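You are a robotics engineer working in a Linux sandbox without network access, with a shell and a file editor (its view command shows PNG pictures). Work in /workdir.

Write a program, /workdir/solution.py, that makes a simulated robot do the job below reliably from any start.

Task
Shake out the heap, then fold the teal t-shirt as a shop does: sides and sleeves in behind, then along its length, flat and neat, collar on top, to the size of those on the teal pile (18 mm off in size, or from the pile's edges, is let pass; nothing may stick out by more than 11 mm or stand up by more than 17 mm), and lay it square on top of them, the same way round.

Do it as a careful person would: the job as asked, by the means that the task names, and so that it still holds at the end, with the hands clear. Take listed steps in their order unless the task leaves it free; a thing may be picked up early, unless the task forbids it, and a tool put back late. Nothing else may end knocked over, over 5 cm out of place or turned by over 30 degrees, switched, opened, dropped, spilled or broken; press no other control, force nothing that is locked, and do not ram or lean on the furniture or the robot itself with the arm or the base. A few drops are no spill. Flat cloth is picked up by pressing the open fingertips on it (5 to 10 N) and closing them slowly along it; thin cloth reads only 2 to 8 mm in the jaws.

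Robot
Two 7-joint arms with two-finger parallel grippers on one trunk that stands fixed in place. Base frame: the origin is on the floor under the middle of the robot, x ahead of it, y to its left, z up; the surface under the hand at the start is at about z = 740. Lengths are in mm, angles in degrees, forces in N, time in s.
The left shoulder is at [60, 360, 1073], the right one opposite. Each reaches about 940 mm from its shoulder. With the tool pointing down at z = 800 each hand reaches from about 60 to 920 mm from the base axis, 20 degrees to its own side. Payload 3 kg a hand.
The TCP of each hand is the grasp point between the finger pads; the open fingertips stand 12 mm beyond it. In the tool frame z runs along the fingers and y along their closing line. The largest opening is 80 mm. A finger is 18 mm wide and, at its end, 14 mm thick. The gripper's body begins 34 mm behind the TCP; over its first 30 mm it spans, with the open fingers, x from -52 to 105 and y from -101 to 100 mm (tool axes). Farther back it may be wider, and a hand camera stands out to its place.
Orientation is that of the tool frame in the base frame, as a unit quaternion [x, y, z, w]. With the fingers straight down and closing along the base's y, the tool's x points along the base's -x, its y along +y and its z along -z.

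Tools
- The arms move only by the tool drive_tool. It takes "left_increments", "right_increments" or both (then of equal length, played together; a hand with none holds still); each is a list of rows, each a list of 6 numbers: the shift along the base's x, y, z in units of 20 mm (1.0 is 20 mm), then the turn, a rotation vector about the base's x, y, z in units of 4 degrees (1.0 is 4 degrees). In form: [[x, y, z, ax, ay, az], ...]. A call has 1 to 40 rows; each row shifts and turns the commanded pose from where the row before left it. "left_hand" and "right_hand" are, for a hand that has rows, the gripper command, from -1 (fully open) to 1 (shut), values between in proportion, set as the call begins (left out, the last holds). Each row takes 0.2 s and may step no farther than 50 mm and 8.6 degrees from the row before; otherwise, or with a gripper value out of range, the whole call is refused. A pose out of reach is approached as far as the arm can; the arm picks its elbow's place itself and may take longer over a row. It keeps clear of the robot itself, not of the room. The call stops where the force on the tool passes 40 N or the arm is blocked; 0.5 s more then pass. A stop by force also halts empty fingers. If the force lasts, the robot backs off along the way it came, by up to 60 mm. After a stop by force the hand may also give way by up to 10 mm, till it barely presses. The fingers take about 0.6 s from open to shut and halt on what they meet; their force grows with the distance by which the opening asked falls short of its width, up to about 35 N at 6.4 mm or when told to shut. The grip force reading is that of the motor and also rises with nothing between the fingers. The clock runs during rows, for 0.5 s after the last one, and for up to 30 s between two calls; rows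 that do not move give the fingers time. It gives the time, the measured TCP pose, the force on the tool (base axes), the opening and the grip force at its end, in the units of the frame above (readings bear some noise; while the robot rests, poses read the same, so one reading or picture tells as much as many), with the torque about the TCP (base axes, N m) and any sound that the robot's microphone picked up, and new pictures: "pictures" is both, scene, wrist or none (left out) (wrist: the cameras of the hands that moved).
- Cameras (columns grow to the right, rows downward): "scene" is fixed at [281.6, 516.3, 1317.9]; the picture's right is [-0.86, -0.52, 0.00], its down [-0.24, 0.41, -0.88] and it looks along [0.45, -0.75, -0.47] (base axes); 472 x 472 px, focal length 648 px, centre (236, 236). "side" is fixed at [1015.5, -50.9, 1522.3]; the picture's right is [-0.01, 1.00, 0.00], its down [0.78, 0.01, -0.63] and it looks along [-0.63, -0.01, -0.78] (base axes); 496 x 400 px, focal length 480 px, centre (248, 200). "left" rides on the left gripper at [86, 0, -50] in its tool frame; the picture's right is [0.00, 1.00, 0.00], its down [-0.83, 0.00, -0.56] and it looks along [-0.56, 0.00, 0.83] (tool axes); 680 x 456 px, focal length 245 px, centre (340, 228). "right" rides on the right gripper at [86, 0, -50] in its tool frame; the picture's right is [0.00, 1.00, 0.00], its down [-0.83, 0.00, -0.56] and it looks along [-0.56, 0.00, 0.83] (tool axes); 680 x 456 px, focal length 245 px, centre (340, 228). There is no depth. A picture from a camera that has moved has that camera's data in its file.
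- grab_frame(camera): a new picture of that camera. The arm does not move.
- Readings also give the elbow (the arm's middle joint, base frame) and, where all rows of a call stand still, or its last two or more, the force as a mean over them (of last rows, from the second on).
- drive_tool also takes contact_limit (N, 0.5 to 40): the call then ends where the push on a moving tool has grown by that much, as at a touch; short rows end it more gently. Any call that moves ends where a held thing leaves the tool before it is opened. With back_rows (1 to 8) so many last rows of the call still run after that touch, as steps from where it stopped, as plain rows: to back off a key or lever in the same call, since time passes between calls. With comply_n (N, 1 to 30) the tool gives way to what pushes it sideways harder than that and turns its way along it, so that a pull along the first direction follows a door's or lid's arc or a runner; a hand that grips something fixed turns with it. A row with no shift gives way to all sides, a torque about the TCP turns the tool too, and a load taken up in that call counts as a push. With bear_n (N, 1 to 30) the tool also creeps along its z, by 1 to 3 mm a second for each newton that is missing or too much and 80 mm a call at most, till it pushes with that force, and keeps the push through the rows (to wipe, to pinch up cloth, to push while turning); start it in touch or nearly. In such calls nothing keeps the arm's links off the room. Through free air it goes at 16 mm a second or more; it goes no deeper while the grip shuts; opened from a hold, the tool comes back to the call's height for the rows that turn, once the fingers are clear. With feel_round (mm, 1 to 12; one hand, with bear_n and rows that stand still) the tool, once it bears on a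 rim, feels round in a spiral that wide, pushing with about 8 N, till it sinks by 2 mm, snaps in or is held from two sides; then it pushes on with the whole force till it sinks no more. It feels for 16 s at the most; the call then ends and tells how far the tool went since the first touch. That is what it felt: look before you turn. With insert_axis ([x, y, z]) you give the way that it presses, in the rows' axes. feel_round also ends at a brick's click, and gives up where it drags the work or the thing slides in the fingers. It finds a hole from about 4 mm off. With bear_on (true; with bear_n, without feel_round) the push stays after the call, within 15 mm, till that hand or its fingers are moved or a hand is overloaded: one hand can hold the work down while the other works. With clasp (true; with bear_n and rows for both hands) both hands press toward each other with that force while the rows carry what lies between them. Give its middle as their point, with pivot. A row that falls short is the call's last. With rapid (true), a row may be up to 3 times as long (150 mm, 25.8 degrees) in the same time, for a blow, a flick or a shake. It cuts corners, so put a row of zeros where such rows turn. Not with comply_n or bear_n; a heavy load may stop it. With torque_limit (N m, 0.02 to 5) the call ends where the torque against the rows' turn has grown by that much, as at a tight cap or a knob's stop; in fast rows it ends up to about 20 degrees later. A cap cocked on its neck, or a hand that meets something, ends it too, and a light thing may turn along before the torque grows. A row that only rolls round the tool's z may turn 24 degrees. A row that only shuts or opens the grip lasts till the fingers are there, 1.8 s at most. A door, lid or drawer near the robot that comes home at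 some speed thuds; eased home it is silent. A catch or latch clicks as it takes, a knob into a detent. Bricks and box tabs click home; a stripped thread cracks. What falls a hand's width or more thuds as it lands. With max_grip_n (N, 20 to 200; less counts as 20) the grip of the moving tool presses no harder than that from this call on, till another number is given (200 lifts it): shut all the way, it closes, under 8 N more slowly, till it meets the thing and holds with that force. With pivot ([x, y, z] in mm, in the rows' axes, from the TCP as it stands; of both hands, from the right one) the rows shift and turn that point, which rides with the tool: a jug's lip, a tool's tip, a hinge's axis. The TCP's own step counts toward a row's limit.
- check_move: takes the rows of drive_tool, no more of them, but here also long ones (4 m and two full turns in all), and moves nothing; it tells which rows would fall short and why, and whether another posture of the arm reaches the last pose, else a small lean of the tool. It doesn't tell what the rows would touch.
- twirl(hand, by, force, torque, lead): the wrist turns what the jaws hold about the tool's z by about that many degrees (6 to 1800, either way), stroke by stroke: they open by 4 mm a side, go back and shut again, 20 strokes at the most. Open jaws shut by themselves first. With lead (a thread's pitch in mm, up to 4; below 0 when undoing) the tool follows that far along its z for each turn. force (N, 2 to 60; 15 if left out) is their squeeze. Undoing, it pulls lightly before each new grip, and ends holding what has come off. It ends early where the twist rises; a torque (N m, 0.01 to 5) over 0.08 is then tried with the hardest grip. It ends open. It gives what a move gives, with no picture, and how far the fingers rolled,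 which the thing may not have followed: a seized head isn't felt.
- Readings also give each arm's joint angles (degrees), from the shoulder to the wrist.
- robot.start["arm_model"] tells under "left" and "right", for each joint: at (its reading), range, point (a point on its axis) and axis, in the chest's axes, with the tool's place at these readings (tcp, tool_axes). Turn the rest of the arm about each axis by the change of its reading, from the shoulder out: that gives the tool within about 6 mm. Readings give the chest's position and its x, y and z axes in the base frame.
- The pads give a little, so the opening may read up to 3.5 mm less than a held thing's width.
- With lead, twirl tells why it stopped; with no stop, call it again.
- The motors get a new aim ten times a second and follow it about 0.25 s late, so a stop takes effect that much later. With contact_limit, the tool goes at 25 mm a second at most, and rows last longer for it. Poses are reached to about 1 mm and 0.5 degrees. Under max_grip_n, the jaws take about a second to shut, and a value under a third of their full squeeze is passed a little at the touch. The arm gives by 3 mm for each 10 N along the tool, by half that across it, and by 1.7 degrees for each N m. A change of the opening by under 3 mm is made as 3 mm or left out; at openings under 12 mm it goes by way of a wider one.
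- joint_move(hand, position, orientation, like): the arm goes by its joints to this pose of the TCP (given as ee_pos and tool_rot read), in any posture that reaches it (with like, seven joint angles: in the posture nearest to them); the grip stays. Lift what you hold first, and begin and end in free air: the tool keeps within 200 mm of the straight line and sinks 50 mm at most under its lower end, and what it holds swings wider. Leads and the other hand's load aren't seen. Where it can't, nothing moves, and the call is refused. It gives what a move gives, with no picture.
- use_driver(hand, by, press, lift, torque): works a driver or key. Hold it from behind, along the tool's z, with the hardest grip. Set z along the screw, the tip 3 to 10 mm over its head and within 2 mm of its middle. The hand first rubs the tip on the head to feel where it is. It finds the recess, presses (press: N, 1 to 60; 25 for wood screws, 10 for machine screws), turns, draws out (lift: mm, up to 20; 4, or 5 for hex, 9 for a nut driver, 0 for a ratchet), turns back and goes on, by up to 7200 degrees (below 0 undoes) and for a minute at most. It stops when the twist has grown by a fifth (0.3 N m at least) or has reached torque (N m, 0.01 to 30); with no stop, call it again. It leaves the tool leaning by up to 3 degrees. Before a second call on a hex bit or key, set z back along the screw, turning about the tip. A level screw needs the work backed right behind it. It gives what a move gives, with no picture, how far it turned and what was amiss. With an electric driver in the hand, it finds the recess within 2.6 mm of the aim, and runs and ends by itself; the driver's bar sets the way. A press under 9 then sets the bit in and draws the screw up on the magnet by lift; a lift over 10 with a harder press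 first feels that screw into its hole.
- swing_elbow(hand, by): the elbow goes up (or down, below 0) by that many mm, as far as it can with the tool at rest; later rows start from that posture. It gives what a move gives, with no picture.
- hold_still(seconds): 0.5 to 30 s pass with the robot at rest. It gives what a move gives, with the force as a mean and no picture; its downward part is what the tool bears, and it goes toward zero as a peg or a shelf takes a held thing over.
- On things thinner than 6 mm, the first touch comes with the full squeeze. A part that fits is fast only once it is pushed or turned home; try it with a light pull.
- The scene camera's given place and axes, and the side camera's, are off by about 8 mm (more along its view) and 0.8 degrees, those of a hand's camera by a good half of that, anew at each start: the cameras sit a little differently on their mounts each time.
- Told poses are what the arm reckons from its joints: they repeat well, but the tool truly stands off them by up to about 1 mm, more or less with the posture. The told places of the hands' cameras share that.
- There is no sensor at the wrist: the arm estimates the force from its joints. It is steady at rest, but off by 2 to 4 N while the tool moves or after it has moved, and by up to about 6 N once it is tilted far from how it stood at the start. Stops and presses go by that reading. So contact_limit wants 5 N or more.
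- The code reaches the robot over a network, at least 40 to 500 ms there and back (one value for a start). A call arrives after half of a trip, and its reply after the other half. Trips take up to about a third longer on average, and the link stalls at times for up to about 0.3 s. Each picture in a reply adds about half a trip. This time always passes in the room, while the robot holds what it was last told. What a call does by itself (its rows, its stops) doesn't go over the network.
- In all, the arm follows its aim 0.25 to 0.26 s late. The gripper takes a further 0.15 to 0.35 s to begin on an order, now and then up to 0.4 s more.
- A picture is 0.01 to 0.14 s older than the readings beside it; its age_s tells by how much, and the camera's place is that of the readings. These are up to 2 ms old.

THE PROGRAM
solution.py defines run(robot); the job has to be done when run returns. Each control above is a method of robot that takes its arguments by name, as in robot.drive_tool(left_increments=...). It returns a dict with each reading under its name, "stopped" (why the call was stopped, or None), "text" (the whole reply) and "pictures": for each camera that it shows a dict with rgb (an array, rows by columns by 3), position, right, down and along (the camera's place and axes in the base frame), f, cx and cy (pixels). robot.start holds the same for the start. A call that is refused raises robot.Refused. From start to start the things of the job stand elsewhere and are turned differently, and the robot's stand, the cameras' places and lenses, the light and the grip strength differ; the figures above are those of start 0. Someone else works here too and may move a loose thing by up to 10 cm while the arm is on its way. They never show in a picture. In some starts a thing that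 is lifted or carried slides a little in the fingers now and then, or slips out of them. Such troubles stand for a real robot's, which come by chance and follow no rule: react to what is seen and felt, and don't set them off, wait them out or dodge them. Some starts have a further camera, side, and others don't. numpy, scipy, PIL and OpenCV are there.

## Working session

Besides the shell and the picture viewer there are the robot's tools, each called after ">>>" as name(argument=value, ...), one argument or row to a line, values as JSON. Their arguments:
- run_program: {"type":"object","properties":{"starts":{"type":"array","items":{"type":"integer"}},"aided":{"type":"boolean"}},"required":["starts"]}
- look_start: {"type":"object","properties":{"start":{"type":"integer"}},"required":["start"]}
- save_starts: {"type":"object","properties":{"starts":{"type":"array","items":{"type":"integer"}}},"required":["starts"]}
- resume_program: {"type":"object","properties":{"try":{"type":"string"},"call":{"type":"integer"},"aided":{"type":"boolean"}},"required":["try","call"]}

Start 0 reads:
time_s: 0.0
left_ee_pos: [642.8, 187.0, 1080.1]
left_tool_rot: [-0.001, 1.0, 0.0, 0.0]
left_contact_force: [0.0, 0.0, 0.0]
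left_moment: [0.0, 0.0, 0.0]
left_width: 79.9
left_grasp_force: 0.1
left_joint angles: [11.7, 10.0, 5.2, 104.3, -1.0, 65.7, 17.2]
left_elbow: [192.2, 324.8, 1369.9]
right_ee_pos: [560.7, -323.2, 1074.9]
right_tool_rot: [0.0, 1.0, 0.0, 0.0]
right_contact_force: [0.0, 0.0, 0.0]
right_moment: [0.0, 0.0, 0.0]
right_width: 79.9
right_grasp_force: 0.0
right_joint angles: [0.6, -7.9, 3.4, 127.1, 0.6, 60.8, 3.8]
right_elbow: [97.9, -354.9, 1397.2]
chest position: [0.2, 0.1, 1073.0]
chest axes: [[1.0, 0.0, 0.0], [0.0, 1.0, 0.0], [0.0, 0.0, 1.0]]
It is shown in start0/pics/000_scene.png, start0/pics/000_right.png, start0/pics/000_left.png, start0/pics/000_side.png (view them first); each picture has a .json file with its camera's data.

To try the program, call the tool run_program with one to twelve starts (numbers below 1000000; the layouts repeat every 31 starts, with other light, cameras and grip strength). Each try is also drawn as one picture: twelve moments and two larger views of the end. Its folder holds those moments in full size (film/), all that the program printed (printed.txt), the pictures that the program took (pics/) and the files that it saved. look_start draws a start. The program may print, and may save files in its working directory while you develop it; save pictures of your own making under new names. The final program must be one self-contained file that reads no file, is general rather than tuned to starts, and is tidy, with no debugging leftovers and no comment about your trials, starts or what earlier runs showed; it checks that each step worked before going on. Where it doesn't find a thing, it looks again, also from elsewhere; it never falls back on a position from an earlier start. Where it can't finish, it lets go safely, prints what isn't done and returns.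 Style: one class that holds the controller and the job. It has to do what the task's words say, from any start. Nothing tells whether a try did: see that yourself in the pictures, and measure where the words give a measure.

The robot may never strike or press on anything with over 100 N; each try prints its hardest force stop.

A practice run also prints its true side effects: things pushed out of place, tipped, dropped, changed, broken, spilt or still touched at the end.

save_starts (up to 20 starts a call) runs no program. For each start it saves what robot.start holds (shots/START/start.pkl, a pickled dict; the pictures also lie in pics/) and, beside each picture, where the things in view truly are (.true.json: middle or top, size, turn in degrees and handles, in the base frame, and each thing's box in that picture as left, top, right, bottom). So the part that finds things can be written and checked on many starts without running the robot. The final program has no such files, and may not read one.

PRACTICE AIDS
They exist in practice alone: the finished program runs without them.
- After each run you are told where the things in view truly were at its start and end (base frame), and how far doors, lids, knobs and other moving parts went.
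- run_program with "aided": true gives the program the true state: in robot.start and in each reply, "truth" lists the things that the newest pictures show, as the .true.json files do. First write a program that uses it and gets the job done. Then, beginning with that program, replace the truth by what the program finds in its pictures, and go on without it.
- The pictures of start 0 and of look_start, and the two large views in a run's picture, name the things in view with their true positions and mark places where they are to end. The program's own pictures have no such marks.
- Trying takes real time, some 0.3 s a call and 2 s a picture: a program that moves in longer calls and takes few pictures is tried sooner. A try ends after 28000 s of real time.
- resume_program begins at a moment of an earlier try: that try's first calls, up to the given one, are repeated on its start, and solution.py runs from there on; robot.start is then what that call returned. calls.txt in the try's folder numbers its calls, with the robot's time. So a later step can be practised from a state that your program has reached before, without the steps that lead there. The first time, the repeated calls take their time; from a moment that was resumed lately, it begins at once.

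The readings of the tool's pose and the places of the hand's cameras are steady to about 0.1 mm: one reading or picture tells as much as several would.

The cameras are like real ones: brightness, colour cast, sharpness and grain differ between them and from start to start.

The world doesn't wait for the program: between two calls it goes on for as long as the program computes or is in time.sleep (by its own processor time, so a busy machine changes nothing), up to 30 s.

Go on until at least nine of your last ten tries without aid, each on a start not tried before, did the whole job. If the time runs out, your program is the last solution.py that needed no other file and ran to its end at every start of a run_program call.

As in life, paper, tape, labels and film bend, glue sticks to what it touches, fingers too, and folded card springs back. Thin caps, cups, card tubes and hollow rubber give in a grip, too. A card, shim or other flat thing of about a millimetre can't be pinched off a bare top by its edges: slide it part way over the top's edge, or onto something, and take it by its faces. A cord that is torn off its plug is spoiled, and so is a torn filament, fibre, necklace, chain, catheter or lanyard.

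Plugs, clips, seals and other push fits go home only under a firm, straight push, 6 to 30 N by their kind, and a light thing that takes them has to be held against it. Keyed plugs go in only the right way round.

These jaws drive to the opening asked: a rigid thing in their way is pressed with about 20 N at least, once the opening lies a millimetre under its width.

```bash
cd /workdir; ls -laR . | head -60; cat start0/pics/*.json; nproc; free -g; python3 -c "import numpy, scipy, cv2, PIL; print(numpy.__version__, scipy.__version__, cv2.__version__, PIL.__version__)"; python3 --version; pip list 2>/dev/null
```

```text
.:
total 16
drwxr-xr-x  4 agent agent 4096 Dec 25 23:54 .
drwxr-xr-x 22 root  root  4096 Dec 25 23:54 ..
drwxr-xr-x  2 agent agent 4096 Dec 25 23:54 pics
drwxr-xr-x  3 agent agent 4096 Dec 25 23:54 start0

./pics:
total 8
drwxr-xr-x 2 agent agent 4096 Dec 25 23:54 .
drwxr-xr-x 4 agent agent 4096 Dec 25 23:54 ..

./start0:
total 12
drwxr-xr-x 3 agent agent 4096 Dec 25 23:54 .
drwxr-xr-x 4 agent agent 4096 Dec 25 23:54 ..
drwxr-xr-x 2 agent agent 4096 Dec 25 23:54 pics

./start0/pics:
total 1272
drwxr-xr-x 2 agent agent   4096 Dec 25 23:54 .
drwxr-xr-x 3 agent agent   4096 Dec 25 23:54 ..
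-rw-r--r-- 1 agent agent    194 Jan  1  1970 000_left.json
-rw-r--r-- 1 agent agent 330146 Jan  1  1970 000_left.png
-rw-r--r-- 1 agent agent    196 Jan  1  1970 000_right.json
-rw-r--r-- 1 agent agent 363650 Jan  1  1970 000_right.png
-rw-r--r-- 1 agent agent    197 Jan  1  1970 000_scene.json
-rw-r--r-- 1 agent agent 286949 Jan  1  1970 000_scene.png
-rw-r--r-- 1 agent agent    195 Jan  1  1970 000_side.json
-rw-r--r-- 1 agent agent 287860 Jan  1  1970 000_side.png
{"position": [556.0, 187.1, 1130.8], "right": [-0.0023, 1.0, -0.0014], "down": [0.8267, 0.0026, 0.5626], "along": [0.5625, 0.0001, -0.8267], "f": 245.1, "cx": 340.0, "cy": 228.0, "age_s": 0.036}{"position": [474.5, -323.4, 1125.1], "right": [-0.0004, 1.0, -0.0008], "down": [0.8267, 0.0008, 0.5626], "along": [0.5626, -0.0005, -0.8267], "f": 245.1, "cx": 340.0, "cy": 228.0, "age_s": 0.046}{"position": [281.6, 516.3, 1317.9], "right": [-0.8564, -0.5163, 0.0], "down": [-0.2447, 0.4058, -0.8806], "along": [0.4547, -0.7541, -0.4739], "f": 648.4, "cx": 236.0, "cy": 236.0, "age_s": 0.038}{"position": [1015.5, -50.9, 1522.3], "right": [-0.0122, 0.9999, 0.0], "down": [0.78, 0.0095, -0.6257], "along": [-0.6257, -0.0076, -0.7801], "f": 480.5, "cx": 248.0, "cy": 200.0, "age_s": 0.038}2
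               total        used        free      shared  buff/cache   available
Mem:               3           0           3           0           0           3
Swap:              0           0           0
2.3.5 1.16.1 4.12.0 12.3.0
Python 3.13.15
```

View /workdir/start0/pics/000_scene.png

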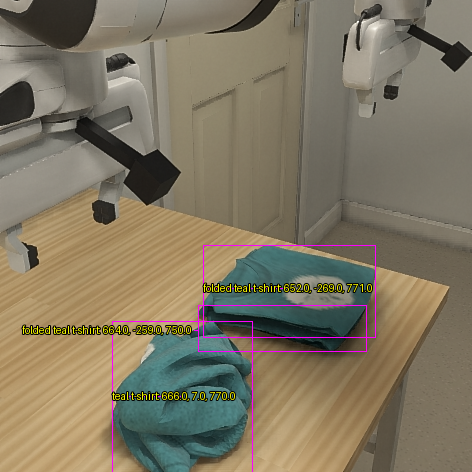

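View /workdir/start0/pics/000_right.png

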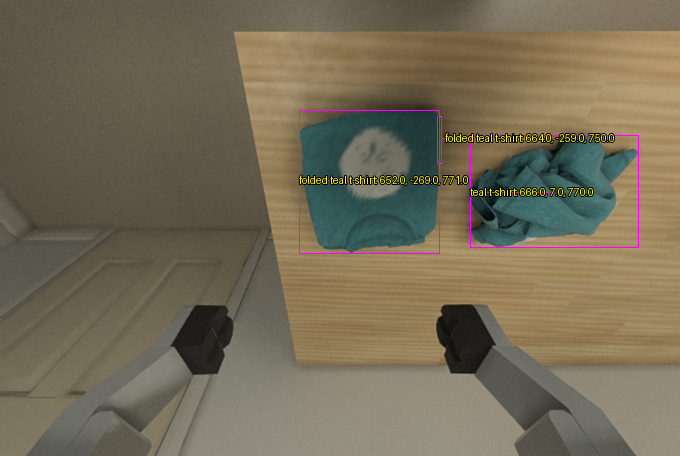

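View /workdir/start0/pics/000_left.png

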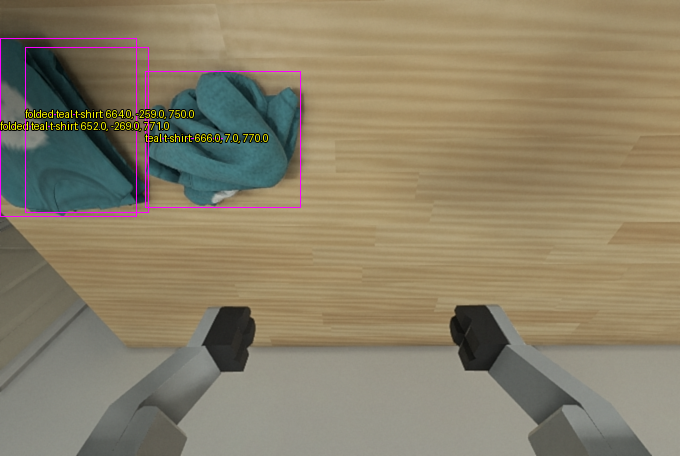

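View /workdir/start0/pics/000_side.png

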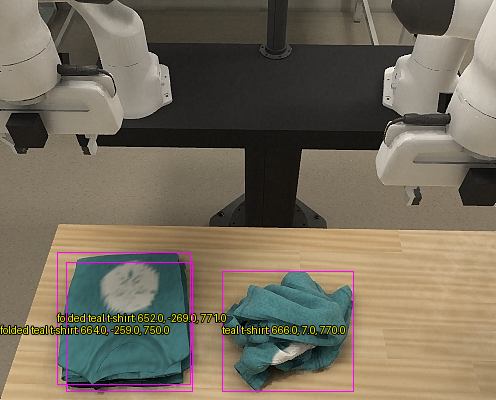

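>>> save_starts(
  starts=[0,1,2,3,4,5,6,7,8,9,10,11,12,13,14,15,16,17,18,19],
)

```text
shots/0: start.pkl, pics/000_scene.true.json, pics/000_right.true.json, pics/000_left.true.json, pics/000_side.true.json
shots/1: start.pkl, pics/000_scene.true.json, pics/000_right.true.json, pics/000_left.true.json, pics/000_side.true.json
shots/2: start.pkl, pics/000_scene.true.json, pics/000_right.true.json, pics/000_left.true.json, pics/000_side.true.json
shots/3: start.pkl, pics/000_scene.true.json, pics/000_right.true.json, pics/000_left.true.json, pics/000_side.true.json
shots/4: start.pkl, pics/000_scene.true.json, pics/000_right.true.json, pics/000_left.true.json, pics/000_side.true.json
shots/5: start.pkl, pics/000_scene.true.json, pics/000_right.true.json, pics/000_left.true.json, pics/000_side.true.json
shots/6: start.pkl, pics/000_scene.true.json, pics/000_right.true.json, pics/000_left.true.json, pics/000_side.true.json
shots/7: start.pkl, pics/000_scene.true.json, pics/000_right.true.json, pics/000_left.true.json, pics/000_side.true.json
shots/8: start.pkl, pics/000_scene.true.json, pics/000_right.true.json, pics/000_left.true.json, pics/000_side.true.json
shots/9: start.pkl, pics/000_scene.true.json, pics/000_right.true.json, pics/000_left.true.json, pics/000_side.true.json
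shots/10: start.pkl, pics/000_scene.true.json, pics/000_right.true.json, pics/000_left.true.json, pics/000_side.true.json
shots/11: start.pkl, pics/000_scene.true.json, pics/000_right.true.json, pics/000_left.true.json, pics/000_side.true.json
shots/12: start.pkl, pics/000_scene.true.json, pics/000_right.true.json, pics/000_left.true.json, pics/000_side.true.json
shots/13: start.pkl, pics/000_scene.true.json, pics/000_right.true.json, pics/000_left.true.json, pics/000_side.true.json
shots/14: start.pkl, pics/000_scene.true.json, pics/000_right.true.json, pics/000_left.true.json, pics/000_side.true.json
shots/15: start.pkl, pics/000_scene.true.json, pics/000_right.true.json, pics/000_left.true.json, pics/000_side.true.json
shots/16: start.pkl, pics/000_scene.true.json, pics/000_right.true.json, pics/000_left.true.json, pics/000_side.true.json
shots/17: start.pkl, pics/000_scene.true.json, pics/000_right.true.json, pics/000_left.true.json, pics/000_side.true.json
shots/18: start.pkl, pics/000_scene.true.json, pics/000_right.true.json, pics/000_left.true.json, pics/000_side.true.json
shots/19: start.pkl, pics/000_scene.true.json, pics/000_right.true.json, pics/000_left.true.json, pics/000_side.true.json
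```

```bash
cd /workdir; ls shots/0 shots/0/pics; cat shots/0/pics/000_right.true.json; echo; python3 -c "
import pickle
d=pickle.load(open('shots/0/start.pkl','rb'))
for k,v in d.items():
    if k=='pictures':
        for c,p in v.items(): print(c,{a:(b if a!='rgb' else b.shape) for a,b in p.items()})
    else: print(k,v)
"
python3 - <<'E'
from PIL import Image
import glob
W=Image.new('RGB',(496*4,400*5))
for i in range(20):
    W.paste(Image.open(f'/workdir/shots/{i}/pics/000_side.png').resize((496,400)),((i%4)*496,(i//4)*400))
W.save('/tmp/m.png')
W=Image.new('RGB',(510*4,342*5))
for i in range(20):
    W.paste(Image.open(f'/workdir/shots/{i}/pics/000_right.png').resize((510,342)),((i%4)*510,(i//4)*342))
W.save('/tmp/m2.png')
E
```

```text
shots/0:
pics
start.pkl

shots/0/pics:
000_left.json
000_left.png
000_left.true.json
000_right.json
000_right.png
000_right.true.json
000_scene.json
000_scene.png
000_scene.true.json
000_side.json
000_side.png
000_side.true.json
{"time_s": 0.0, "things": [{"name": "teal t-shirt", "centre": [666.0, 7.0, 770.0], "corners": [[588.0, 115.0, 755.0], [641.0, -96.0, 753.0], [773.0, -46.0, 746.0], [681.0, 106.0, 749.0]], "top_z": 828.0, "own_corners": [[593.0, 38.0, 742.0], [651.0, -20.0, 745.0], [642.0, -76.0, 741.0], [625.0, 103.0, 741.0]], "lies_open": 0.18, "neck": [761.0, -32.0, 749.0], "box": [470, 135, 638, 247]}, {"name": "folded teal t-shirt", "centre": [652.0, -269.0, 771.0], "size": [215.0, 244.0, 21.0], "yaw": -82.0, "tilt": 0, "foot_top_z": [761.0, 781.0], "box": [299, 110, 439, 253]}, {"name": "folded teal t-shirt", "centre": [664.0, -259.0, 750.0], "size": [215.0, 244.0, 21.0], "yaw": -85.0, "tilt": 0, "foot_top_z": [738.0, 762.0], "box": [437, 116, 441, 163]}]}
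stopped None
text time_s: 0.0
left_ee_pos: [642.8, 187.0, 1080.1]
left_tool_rot: [-0.001, 1.0, 0.0, 0.0]
left_contact_force: [0.0, 0.0, 0.0]
left_moment: [0.0, 0.0, 0.0]
left_width: 79.9
left_grasp_force: 0.1
left_joint angles: [11.7, 10.0, 5.2, 104.3, -1.0, 65.7, 17.2]
left_elbow: [192.2, 324.8, 1369.9]
right_ee_pos: [560.7, -323.2, 1074.9]
right_tool_rot: [0.0, 1.0, 0.0, 0.0]
right_contact_force: [0.0, 0.0, 0.0]
right_moment: [0.0, 0.0, 0.0]
right_width: 79.9
right_grasp_force: 0.0
right_joint angles: [0.6, -7.9, 3.4, 127.1, 0.6, 60.8, 3.8]
right_elbow: [97.9, -354.9, 1397.2]
chest position: [0.2, 0.1, 1073.0]
chest axes: [[1.0, 0.0, 0.0], [0.0, 1.0, 0.0], [0.0, 0.0, 1.0]]
time_s 0.0
left_ee_pos [642.8, 187.0, 1080.1]
left_tool_rot [-0.001, 1.0, 0.0, 0.0]
left_contact_force [0.0, 0.0, 0.0]
left_moment [0.0, 0.0, 0.0]
left_width 79.9
left_grasp_force 0.1
left_joint angles [11.7, 10.0, 5.2, 104.3, -1.0, 65.7, 17.2]
left_elbow [192.2, 324.8, 1369.9]
right_ee_pos [560.7, -323.2, 1074.9]
right_tool_rot [0.0, 1.0, 0.0, 0.0]
right_contact_force [0.0, 0.0, 0.0]
right_moment [0.0, 0.0, 0.0]
right_width 79.9
right_grasp_force 0.0
right_joint angles [0.6, -7.9, 3.4, 127.1, 0.6, 60.8, 3.8]
right_elbow [97.9, -354.9, 1397.2]
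chest position [0.2, 0.1, 1073.0]
chest axes [[1.0, 0.0, 0.0], [0.0, 1.0, 0.0], [0.0, 0.0, 1.0]]
scene {'position': array([ 281.6,  516.3, 1317.9]), 'right': array([-0.8564, -0.5163,  0.    ]), 'down': array([-0.2447,  0.4058, -0.8806]), 'along': array([ 0.4547, -0.7541, -0.4739]), 'f': 648.4, 'cx': 236.0, 'cy': 236.0, 'age_s': 0.038, 'rgb': (472, 472, 3)}
right {'position': array([ 474.5, -323.4, 1125.1]), 'right': array([-4.e-04,  1.e+00, -8.e-04]), 'down': array([8.267e-01, 8.000e-04, 5.626e-01]), 'along': array([ 5.626e-01, -5.000e-04, -8.267e-01]), 'f': 245.1, 'cx': 340.0, 'cy': 228.0, 'age_s': 0.046, 'rgb': (456, 680, 3)}
left {'position': array([ 556. ,  187.1, 1130.8]), 'right': array([-0.0023,  1.    , -0.0014]), 'down': array([0.8267, 0.0026, 0.5626]), 'along': array([ 5.625e-01,  1.000e-04, -8.267e-01]), 'f': 245.1, 'cx': 340.0, 'cy': 228.0, 'age_s': 0.036, 'rgb': (456, 680, 3)}
side {'position': array([1015.5,  -50.9, 1522.3]), 'right': array([-0.0122,  0.9999,  0.    ]), 'down': array([ 0.78  ,  0.0095, -0.6257]), 'along': array([-0.6257, -0.0076, -0.7801]), 'f': 480.5, 'cx': 248.0, 'cy': 200.0, 'age_s': 0.038, 'rgb': (400, 496, 3)}
arm_model {'left': {'at': [11.68, 10.01, 5.18, 104.34, -0.95, 65.7, 17.25], 'range': [[-164.0, 164.0], [-99.0, 99.0], [-164.0, 164.0], [6.0, 174.0], [-164.0, 164.0], [-33.0, 179.0], [-209.0, 119.0]], 'point': [[60.0, 360.0, 0.0], [60.0, 360.0, 0.0], [113.8, 348.9, 311.2], [191.5, 325.2, 296.9], [558.7, 213.1, 214.0], [558.7, 213.1, 214.0], [642.8, 187.1, 107.0]], 'axis': [[0.0, 0.0, -1.0], [0.2024, 0.9793, 0.0], [-0.1703, 0.0352, -0.9848], [0.2887, 0.9573, -0.0157], [-0.8707, 0.2693, 0.4116], [0.2953, 0.9554, -0.0005], [0.0002, 0.0005, 1.0]], 'slides': [False, False, False, False, False, False, False], 'tcp': [642.8, 187.0, 7.0],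 'tool_axes': [[-1.0, -0.0013, 0.0002], [-0.0013, 1.0, -0.0005], [-0.0002, -0.0005, -1.0]]}, 'right': {'at': [0.64, -7.85, 3.44, 127.05, 0.57, 60.81, 3.8], 'range': [[-164.0, 164.0], [-99.0, 99.0], [-164.0, 164.0], [6.0, 174.0], [-164.0, 164.0], [-33.0, 179.0], [-209.0, 119.0]], 'point': [[60.0, -360.0, 0.0], [60.0, -360.0, 0.0], [16.8, -360.5, 313.0], [98.4, -354.6, 324.3], [472.9, -329.1, 208.9], [472.9, -329.1, 208.9], [560.7, -323.3, 101.8]], 'axis': [[0.0, 0.0, 1.0], [-0.0112, 0.9999, 0.0], [-0.1366, -0.0015, 0.9906], [-0.0705, 0.9975, -0.0082], [0.8709, 0.0576, -0.4881], [-0.0657, 0.9978, 0.0005], [-0.0005, 0.0005, -1.0]], 'slides': [False, False, False, False, False, False, False], 'tcp': [560.6, -323.2, 1.8], 'tool_axes': [[-1.0, 0.0006, 0.0005], [0.0006, 1.0, 0.0005], [-0.0005, 0.0005, -1.0]]}}
```

View /tmp/m.png

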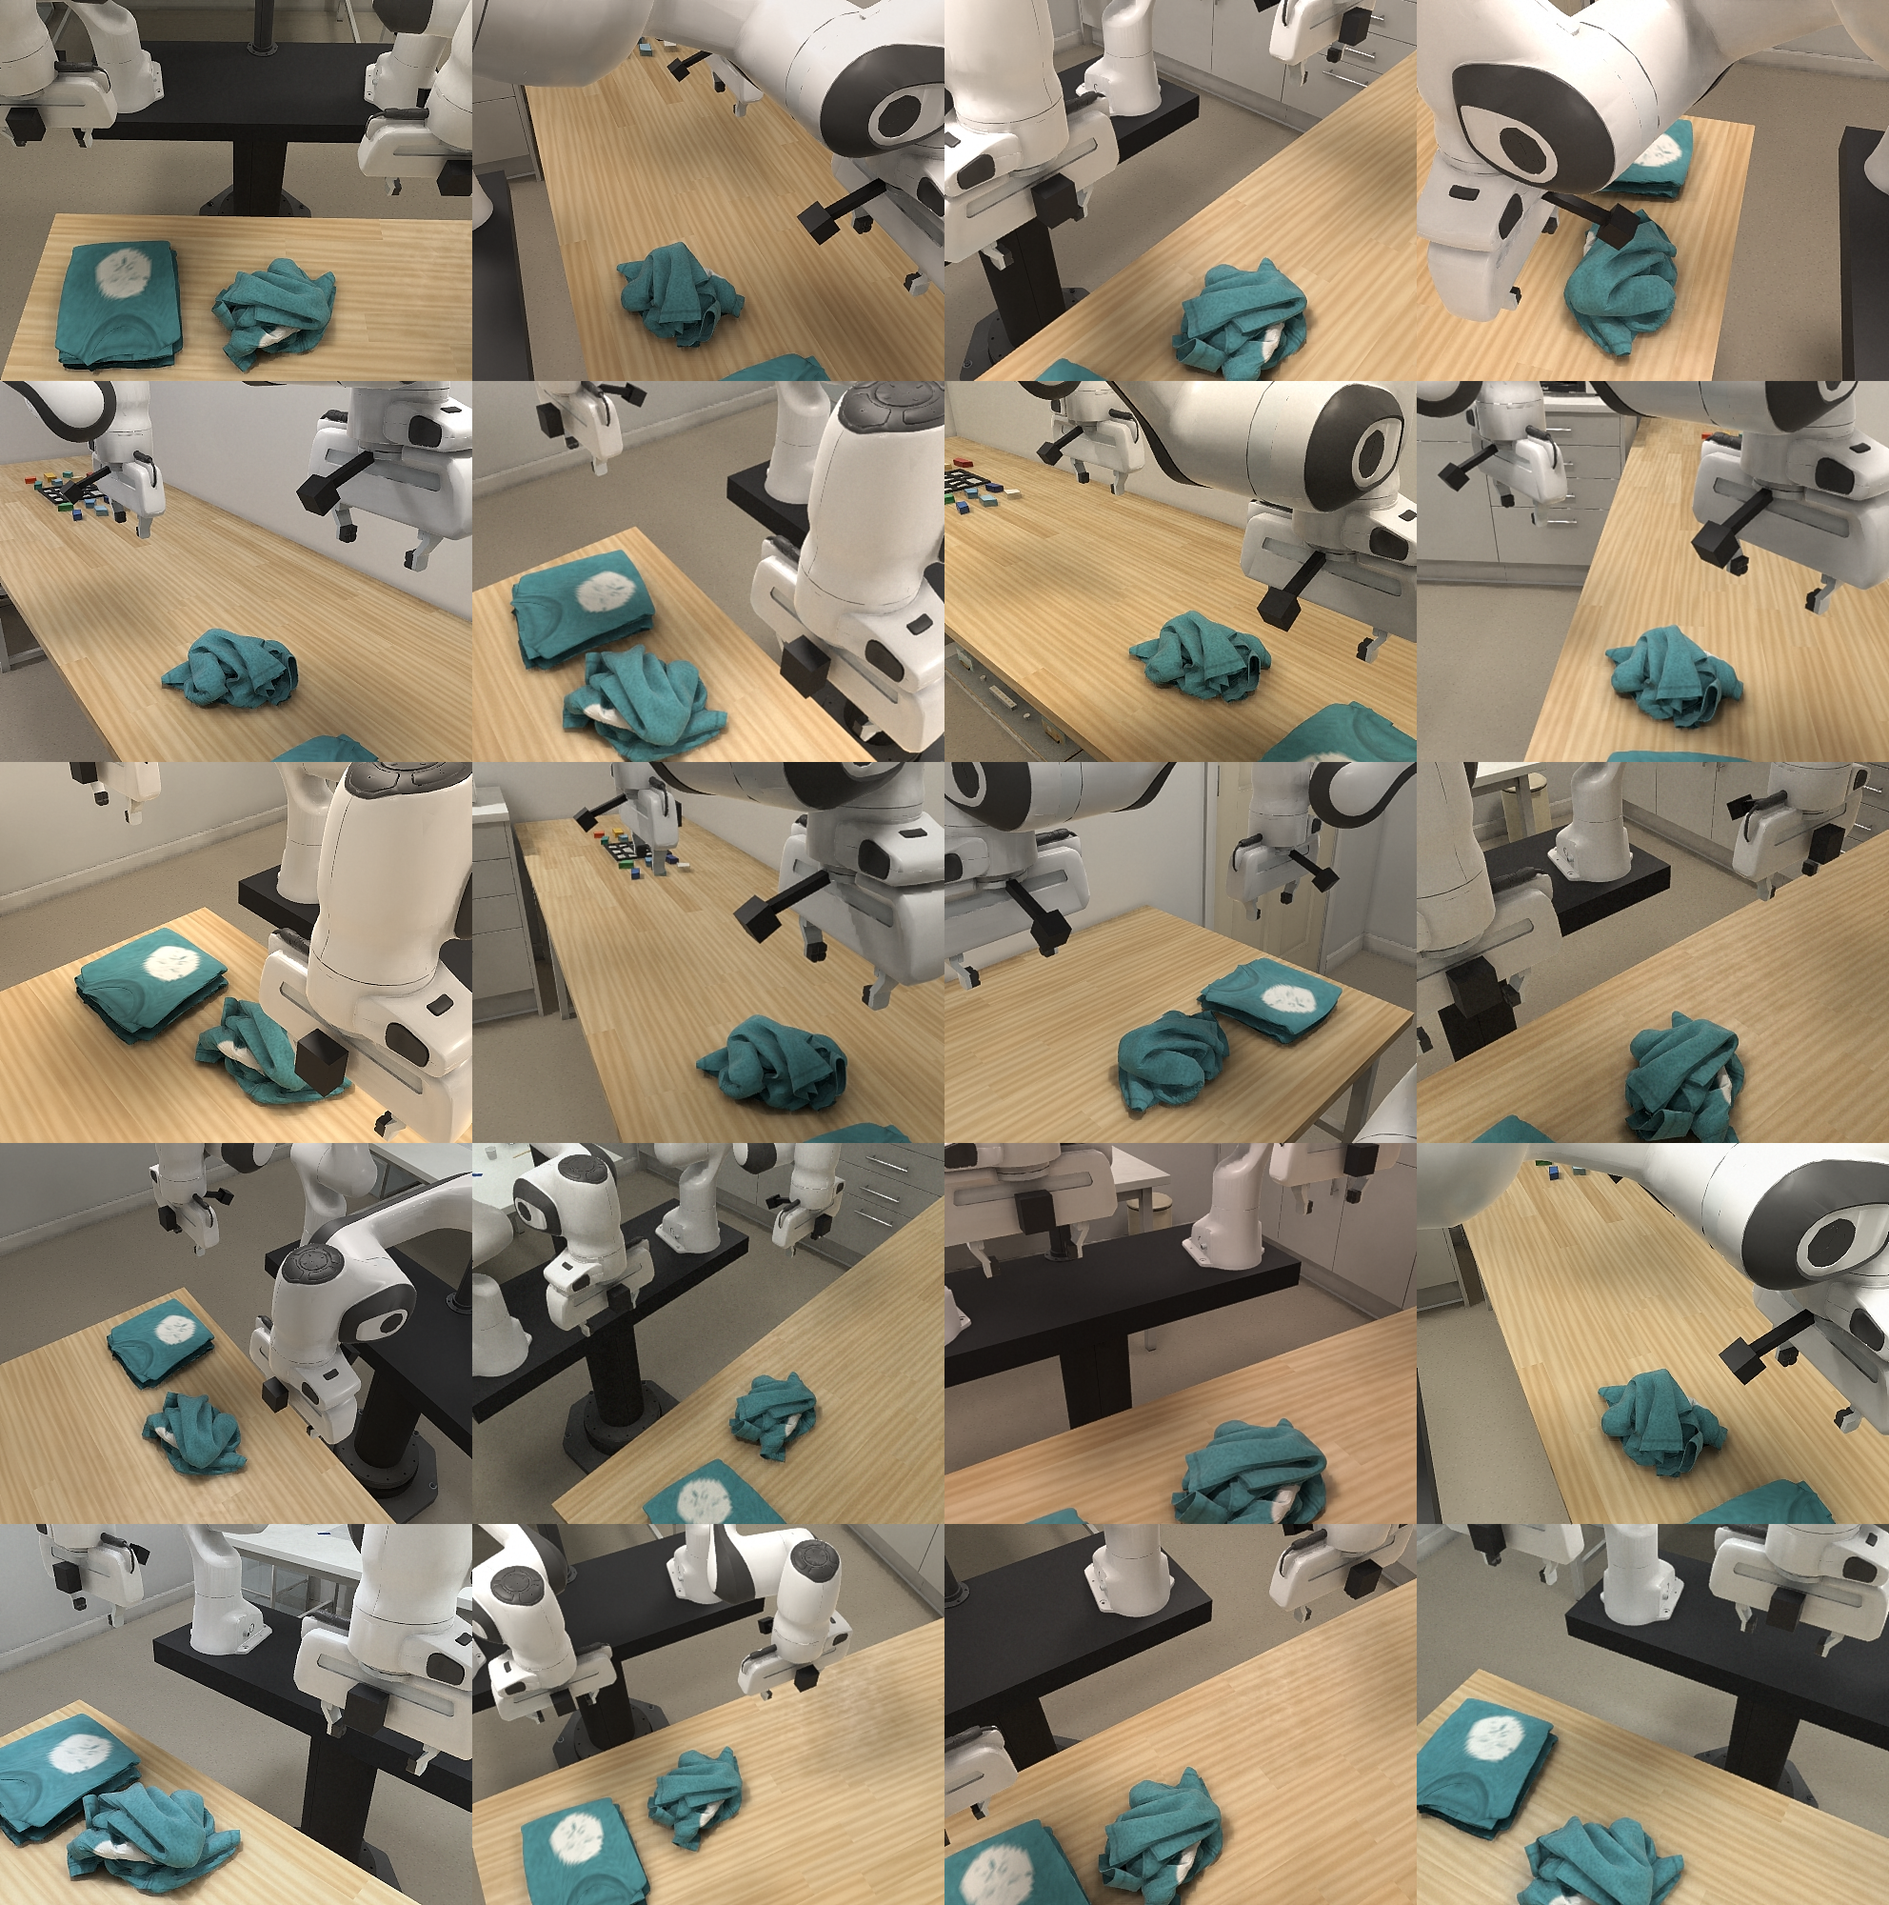

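View /tmp/m2.png

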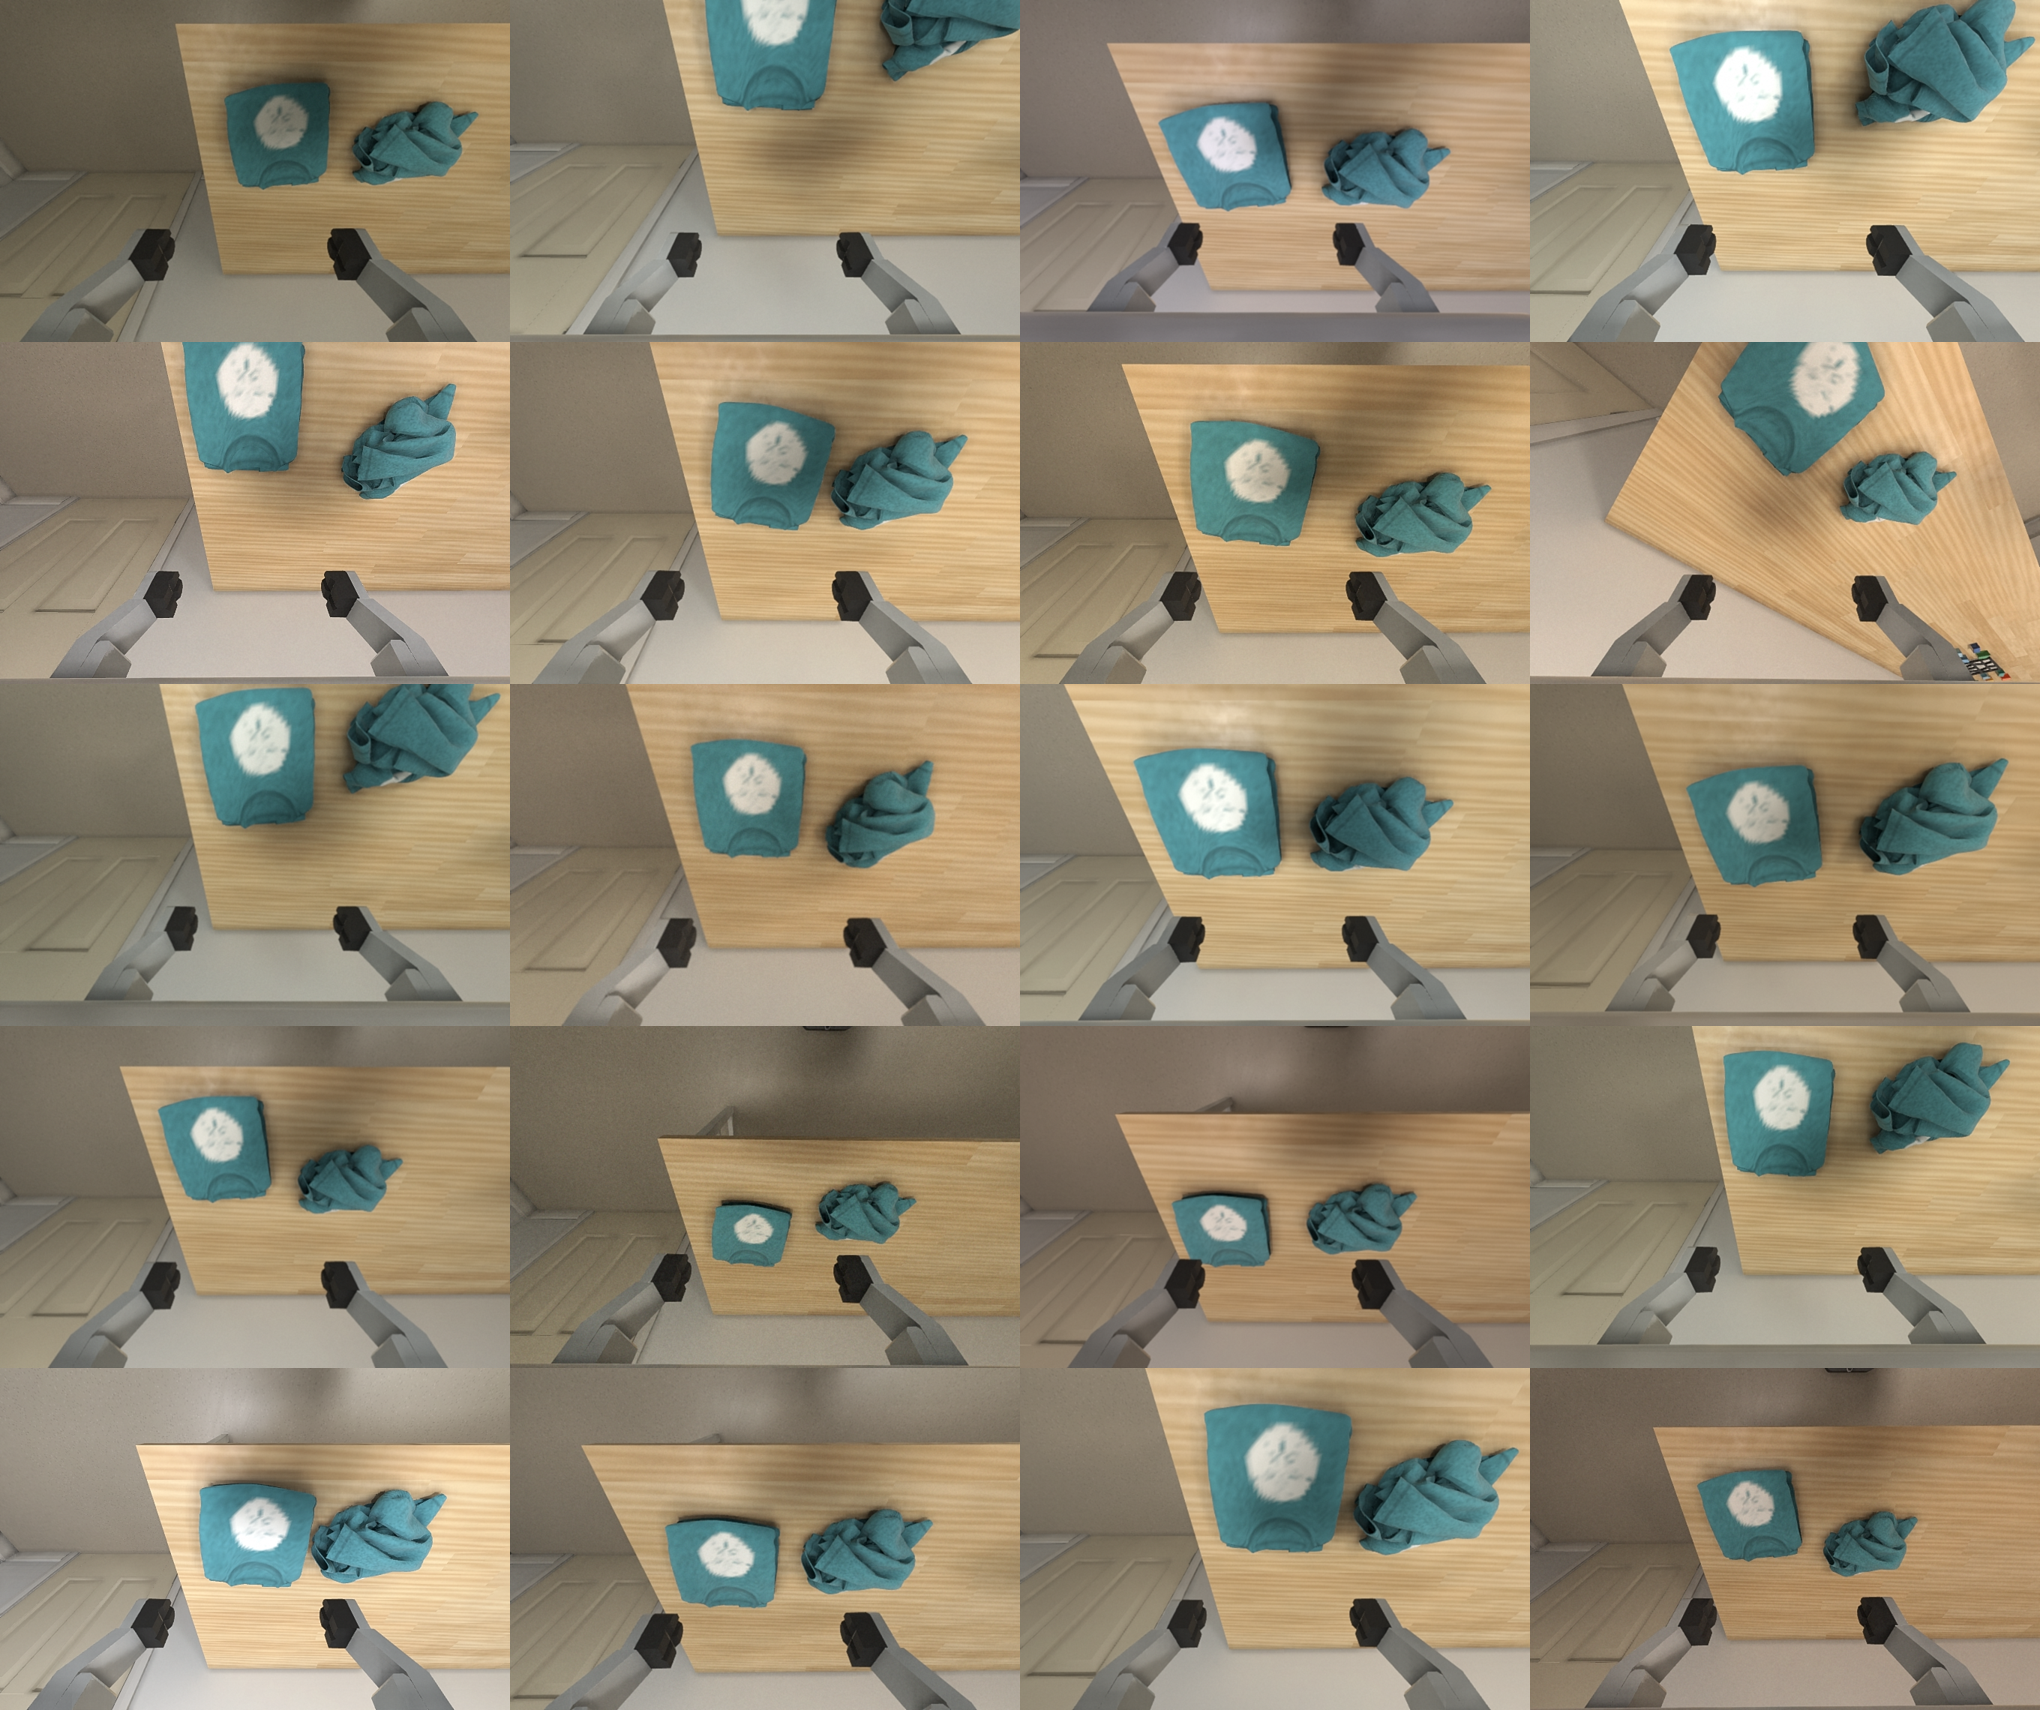

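```bash
cd /workdir; python3 - <<'E'
import json,pickle,numpy as np
for i in range(20):
    d=pickle.load(open(f'shots/{i}/start.pkl','rb'))
    th={}
    for c in ['right','left','side','scene']:
        try:
            for t in json.load(open(f'shots/{i}/pics/000_{c}.true.json'))['things']:
                th[(t['name'],tuple(t['centre']))]=t
        except Exception as e: pass
    print(i,d['left_ee_pos'],d['right_ee_pos'],d['chest position'],list(d['pictures']), d['pictures']['left']['f'],d['pictures']['right']['f'], d['pictures']['left']['rgb'].shape)
    for t in th.values():
        if t['name']=='teal t-shirt': print('    ',t['centre'],t['own_corners'],t['neck'],t['top_z'])
        else: print('    ',t['name'],t['centre'],t.get('size'),t.get('yaw'),t.get('foot_top_z'))
E
```

```text
0 [642.8, 187.0, 1080.1] [560.7, -323.2, 1074.9] [0.2, 0.1, 1073.0] ['scene', 'right', 'left', 'side'] 245.1 245.1 (456, 680, 3)
     [666.0, 7.0, 770.0] [[593.0, 38.0, 742.0], [651.0, -20.0, 745.0], [642.0, -76.0, 741.0], [625.0, 103.0, 741.0]] [761.0, -32.0, 749.0] 828.0
     folded teal t-shirt [652.0, -269.0, 771.0] [215.0, 244.0, 21.0] -82.0 [761.0, 781.0]
     folded teal t-shirt [664.0, -259.0, 750.0] [215.0, 244.0, 21.0] -85.0 [738.0, 762.0]
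1 [591.0, 138.6, 1035.4] [575.2, -329.3, 1096.2] [-0.1, -0.1, 1073.1] ['scene', 'right', 'left', 'side'] 245.1 245.1 (456, 680, 3)
     [431.0, -31.0, 770.0] [[354.0, -8.0, 742.0], [419.0, -59.0, 745.0], [416.0, -116.0, 741.0], [379.0, 60.0, 741.0]] [529.0, -60.0, 749.0] 828.0
     folded teal t-shirt [476.0, -321.0, 771.0] [215.0, 244.0, 21.0] -90.0 [761.0, 781.0]
     folded teal t-shirt [485.0, -317.0, 750.0] [215.0, 244.0, 21.0] -92.0 [738.0, 762.0]
2 [606.5, 216.6, 1066.1] [543.5, -205.4, 1010.3] [-0.0, 0.1, 1072.7] ['scene', 'right', 'left', 'side'] 245.1 245.1 (456, 680, 3)
     [666.0, 5.0, 770.0] [[601.0, 53.0, 742.0], [645.0, -17.0, 745.0], [622.0, -70.0, 741.0], [648.0, 109.0, 741.0]] [748.0, -54.0, 749.0] 828.0
     folded teal t-shirt [648.0, -283.0, 771.0] [215.0, 244.0, 21.0] -81.0 [761.0, 781.0]
     folded teal t-shirt [660.0, -271.0, 750.0] [215.0, 244.0, 21.0] -83.0 [738.0, 762.0]
3 [541.0, 191.1, 1016.2] [553.5, -216.1, 1033.8] [-0.1, 0.2, 1073.0] ['scene', 'right', 'left', 'side'] 245.1 245.1 (456, 680, 3)
     [511.0, 6.0, 770.0] [[448.0, 56.0, 742.0], [489.0, -15.0, 745.0], [465.0, -67.0, 741.0], [496.0, 110.0, 741.0]] [592.0, -56.0, 749.0] 828.0
     folded teal t-shirt [576.0, -276.0, 771.0] [215.0, 244.0, 21.0] -83.0 [761.0, 781.0]
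     folded teal t-shirt [588.0, -266.0, 750.0] [215.0, 244.0, 21.0] -86.0 [738.0, 762.0]
4 [484.1, 308.9, 1020.0] [568.7, -143.4, 1108.5] [-0.2, 0.0, 1073.1] ['scene', 'right', 'left', 'side'] 245.1 245.1 (456, 680, 3)
     [600.0, 162.0, 770.0] [[521.0, 149.0, 742.0], [601.0, 131.0, 745.0], [623.0, 79.0, 741.0], [513.0, 221.0, 741.0]] [700.0, 179.0, 749.0] 828.0
     folded teal t-shirt [524.0, -158.0, 771.0] [215.0, 244.0, 21.0] -89.0 [761.0, 781.0]
     folded teal t-shirt [532.0, -153.0, 750.0] [215.0, 244.0, 21.0] -91.0 [738.0, 762.0]
5 [599.1, 222.6, 1026.8] [599.1, -287.8, 1043.2] [0.1, -0.2, 1073.1] ['scene', 'right', 'left', 'side'] 245.1 245.1 (456, 680, 3)
     [675.0, -41.0, 770.0] [[597.0, -21.0, 742.0], [665.0, -69.0, 745.0], [665.0, -126.0, 741.0], [619.0, 48.0, 741.0]] [775.0, -64.0, 749.0] 828.0
     folded teal t-shirt [656.0, -280.0, 771.0] [215.0, 244.0, 21.0] -100.0 [761.0, 781.0]
     folded teal t-shirt [665.0, -284.0, 750.0] [215.0, 244.0, 21.0] -102.0 [738.0, 762.0]
6 [622.1, 156.3, 1032.6] [509.1, -344.4, 1008.3] [-0.1, 0.1, 1072.9] ['scene', 'right', 'left', 'side'] 245.1 245.1 (456, 680, 3)
     [644.0, -69.0, 770.0] [[572.0, -35.0, 742.0], [628.0, -95.0, 745.0], [617.0, -151.0, 741.0], [606.0, 29.0, 741.0]] [737.0, -112.0, 749.0] 828.0
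     folded teal t-shirt [586.0, -384.0, 771.0] [215.0, 244.0, 21.0] -98.0 [761.0, 781.0]
     folded teal t-shirt [596.0, -388.0, 750.0] [215.0, 244.0, 21.0] -101.0 [738.0, 762.0]
7 [562.0, 170.8, 1043.2] [605.5, -244.2, 1082.5] [-0.1, -0.2, 1073.1] ['scene', 'right', 'left', 'side'] 245.1 245.1 (456, 680, 3)
     [707.0, -8.0, 770.0] [[645.0, 42.0, 742.0], [685.0, -30.0, 745.0], [661.0, -82.0, 741.0], [693.0, 96.0, 741.0]] [787.0, -71.0, 749.0] 828.0
     folded teal t-shirt [526.0, -219.0, 771.0] [215.0, 244.0, 21.0] -138.0 [761.0, 781.0]
     folded teal t-shirt [533.0, -225.0, 750.0] [215.0, 244.0, 21.0] -140.0 [738.0, 762.0]
8 [639.0, 220.8, 1000.4] [570.5, -284.7, 1094.2] [-0.0, -0.1, 1073.1] ['scene', 'right', 'left', 'side'] 245.1 245.1 (456, 680, 3)
     [498.0, -17.0, 770.0] [[428.0, 25.0, 742.0], [479.0, -41.0, 745.0], [462.0, -95.0, 741.0], [469.0, 84.0, 741.0]] [586.0, -68.0, 749.0] 828.0
     folded teal t-shirt [545.0, -282.0, 771.0] [215.0, 244.0, 21.0] -83.0 [761.0, 781.0]
     folded teal t-shirt [557.0, -272.0, 750.0] [215.0, 244.0, 21.0] -86.0 [738.0, 762.0]
9 [529.4, 254.1, 1070.3] [587.3, -183.7, 1074.3] [-0.1, 0.1, 1073.1] ['scene', 'right', 'left', 'side'] 245.1 245.1 (456, 680, 3)
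     [670.0, 53.0, 770.0] [[591.0, 41.0, 742.0], [671.0, 22.0, 745.0], [693.0, -30.0, 741.0], [584.0, 113.0, 741.0]] [771.0, 70.0, 749.0] 828.0
     folded teal t-shirt [633.0, -215.0, 771.0] [215.0, 244.0, 21.0] -91.0 [761.0, 781.0]
     folded teal t-shirt [642.0, -212.0, 750.0] [215.0, 244.0, 21.0] -93.0 [738.0, 762.0]
10 [503.2, 370.9, 1075.5] [478.4, -77.9, 1007.0] [-0.1, -0.1, 1073.0] ['scene', 'right', 'left', 'side'] 245.1 245.1 (456, 680, 3)
     [539.0, 95.0, 770.0] [[472.0, 140.0, 742.0], [518.0, 72.0, 745.0], [499.0, 18.0, 741.0], [516.0, 198.0, 741.0]] [624.0, 39.0, 749.0] 828.0
     folded teal t-shirt [525.0, -174.0, 771.0] [215.0, 244.0, 21.0] -87.0 [761.0, 781.0]
     folded teal t-shirt [535.0, -168.0, 750.0] [215.0, 244.0, 21.0] -90.0 [738.0, 762.0]
11 [653.7, 241.7, 1017.2] [609.2, -184.1, 1009.6] [0.1, 0.2, 1072.9] ['scene', 'right', 'left', 'side'] 245.1 245.1 (456, 680, 3)
     [660.0, 63.0, 770.0] [[579.0, 69.0, 742.0], [654.0, 33.0, 745.0], [664.0, -23.0, 741.0], [588.0, 141.0, 741.0]] [761.0, 58.0, 749.0] 828.0
     folded teal t-shirt [680.0, -226.0, 771.0] [215.0, 244.0, 21.0] -80.0 [761.0, 781.0]
     folded teal t-shirt [692.0, -214.0, 750.0] [215.0, 244.0, 21.0] -83.0 [738.0, 762.0]
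12 [623.1, 203.2, 1092.6] [545.3, -259.3, 1098.4] [-0.1, 0.0, 1073.2] ['scene', 'right', 'left', 'side'] 245.1 245.1 (456, 680, 3)
     [683.0, -41.0, 770.0] [[614.0, 1.0, 742.0], [663.0, -66.0, 745.0], [646.0, -120.0, 741.0], [655.0, 60.0, 741.0]] [770.0, -94.0, 749.0] 828.0
     folded teal t-shirt [612.0, -330.0, 771.0] [215.0, 244.0, 21.0] -83.0 [761.0, 781.0]
     folded teal t-shirt [624.0, -320.0, 750.0] [215.0, 244.0, 21.0] -86.0 [738.0, 762.0]
13 [544.7, 212.5, 1031.8] [467.4, -274.7, 1076.6] [0.2, -0.1, 1072.9] ['scene', 'right', 'left', 'side'] 245.1 245.1 (456, 680, 3)
     [684.0, -28.0, 770.0] [[621.0, 22.0, 742.0], [662.0, -50.0, 745.0], [638.0, -102.0, 741.0], [669.0, 75.0, 741.0]] [764.0, -91.0, 749.0] 828.0
     folded teal t-shirt [773.0, -313.0, 771.0] [215.0, 244.0, 21.0] -98.0 [761.0, 781.0]
14 [518.2, 189.6, 1046.0] [477.4, -219.1, 1035.6] [0.1, -0.1, 1073.1] ['scene', 'right', 'left', 'side'] 245.1 245.1 (456, 680, 3)
     [678.0, -37.0, 770.0] [[605.0, -5.0, 742.0], [663.0, -64.0, 745.0], [653.0, -120.0, 741.0], [638.0, 60.0, 741.0]] [772.0, -77.0, 749.0] 828.0
     folded teal t-shirt [720.0, -341.0, 771.0] [215.0, 244.0, 21.0] -89.0 [761.0, 781.0]
     folded teal t-shirt [728.0, -337.0, 750.0] [215.0, 244.0, 21.0] -92.0 [738.0, 762.0]
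15 [651.5, 144.3, 1063.3] [577.4, -340.5, 1102.5] [0.1, -0.1, 1073.0] ['scene', 'right', 'left', 'side'] 245.1 245.1 (456, 680, 3)
     [546.0, -63.0, 770.0] [[474.0, -29.0, 742.0], [530.0, -89.0, 745.0], [519.0, -145.0, 741.0], [508.0, 35.0, 741.0]] [639.0, -105.0, 749.0] 828.0
     folded teal t-shirt [582.0, -354.0, 771.0] [215.0, 244.0, 21.0] -91.0 [761.0, 781.0]
     folded teal t-shirt [591.0, -352.0, 750.0] [215.0, 244.0, 21.0] -94.0 [738.0, 762.0]
16 [507.8, 275.4, 1003.2] [496.1, -219.2, 1007.4] [0.1, -0.0, 1073.0] ['scene', 'right', 'left', 'side'] 245.1 245.1 (456, 680, 3)
     [617.0, 8.0, 770.0] [[539.0, 27.0, 742.0], [607.0, -21.0, 745.0], [607.0, -77.0, 741.0], [560.0, 96.0, 741.0]] [717.0, -14.0, 749.0] 828.0
     folded teal t-shirt [621.0, -215.0, 771.0] [215.0, 244.0, 21.0] -93.0 [761.0, 781.0]
     folded teal t-shirt [630.0, -215.0, 750.0] [215.0, 244.0, 21.0] -96.0 [738.0, 762.0]
17 [629.8, 249.9, 1007.8] [496.5, -132.5, 1002.1] [0.2, -0.2, 1073.0] ['scene', 'right', 'left', 'side'] 245.1 245.1 (456, 680, 3)
     [645.0, 54.0, 770.0] [[571.0, 85.0, 742.0], [630.0, 27.0, 745.0], [621.0, -29.0, 741.0], [604.0, 150.0, 741.0]] [740.0, 15.0, 749.0] 828.0
     folded teal t-shirt [679.0, -209.0, 771.0] [215.0, 244.0, 21.0] -93.0 [761.0, 781.0]
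     folded teal t-shirt [689.0, -209.0, 750.0] [215.0, 244.0, 21.0] -96.0 [738.0, 762.0]
18 [522.7, 430.4, 1039.7] [548.3, -137.8, 1000.6] [0.1, 0.0, 1073.0] ['scene', 'right', 'left', 'side'] 245.1 245.1 (456, 680, 3)
     [594.0, 110.0, 770.0] [[517.0, 134.0, 742.0], [582.0, 82.0, 745.0], [579.0, 25.0, 741.0], [543.0, 202.0, 741.0]] [692.0, 81.0, 749.0] 828.0
     folded teal t-shirt [572.0, -134.0, 771.0] [215.0, 244.0, 21.0] -91.0 [761.0, 781.0]
     folded teal t-shirt [581.0, -131.0, 750.0] [215.0, 244.0, 21.0] -93.0 [738.0, 762.0]
19 [406.6, 60.0, 1077.0] [465.1, -297.6, 1100.8] [-0.2, -0.0, 1072.9] ['scene', 'right', 'left', 'side'] 245.1 245.1 (456, 680, 3)
     [673.0, -84.0, 770.0] [[597.0, -58.0, 742.0], [660.0, -112.0, 745.0], [655.0, -168.0, 741.0], [624.0, 9.0, 741.0]] [770.0, -115.0, 749.0] 828.0
     folded teal t-shirt [592.0, -371.0, 771.0] [215.0, 244.0, 21.0] -81.0 [761.0, 781.0]
     folded teal t-shirt [604.0, -359.0, 750.0] [215.0, 244.0, 21.0] -84.0 [738.0, 762.0]
```

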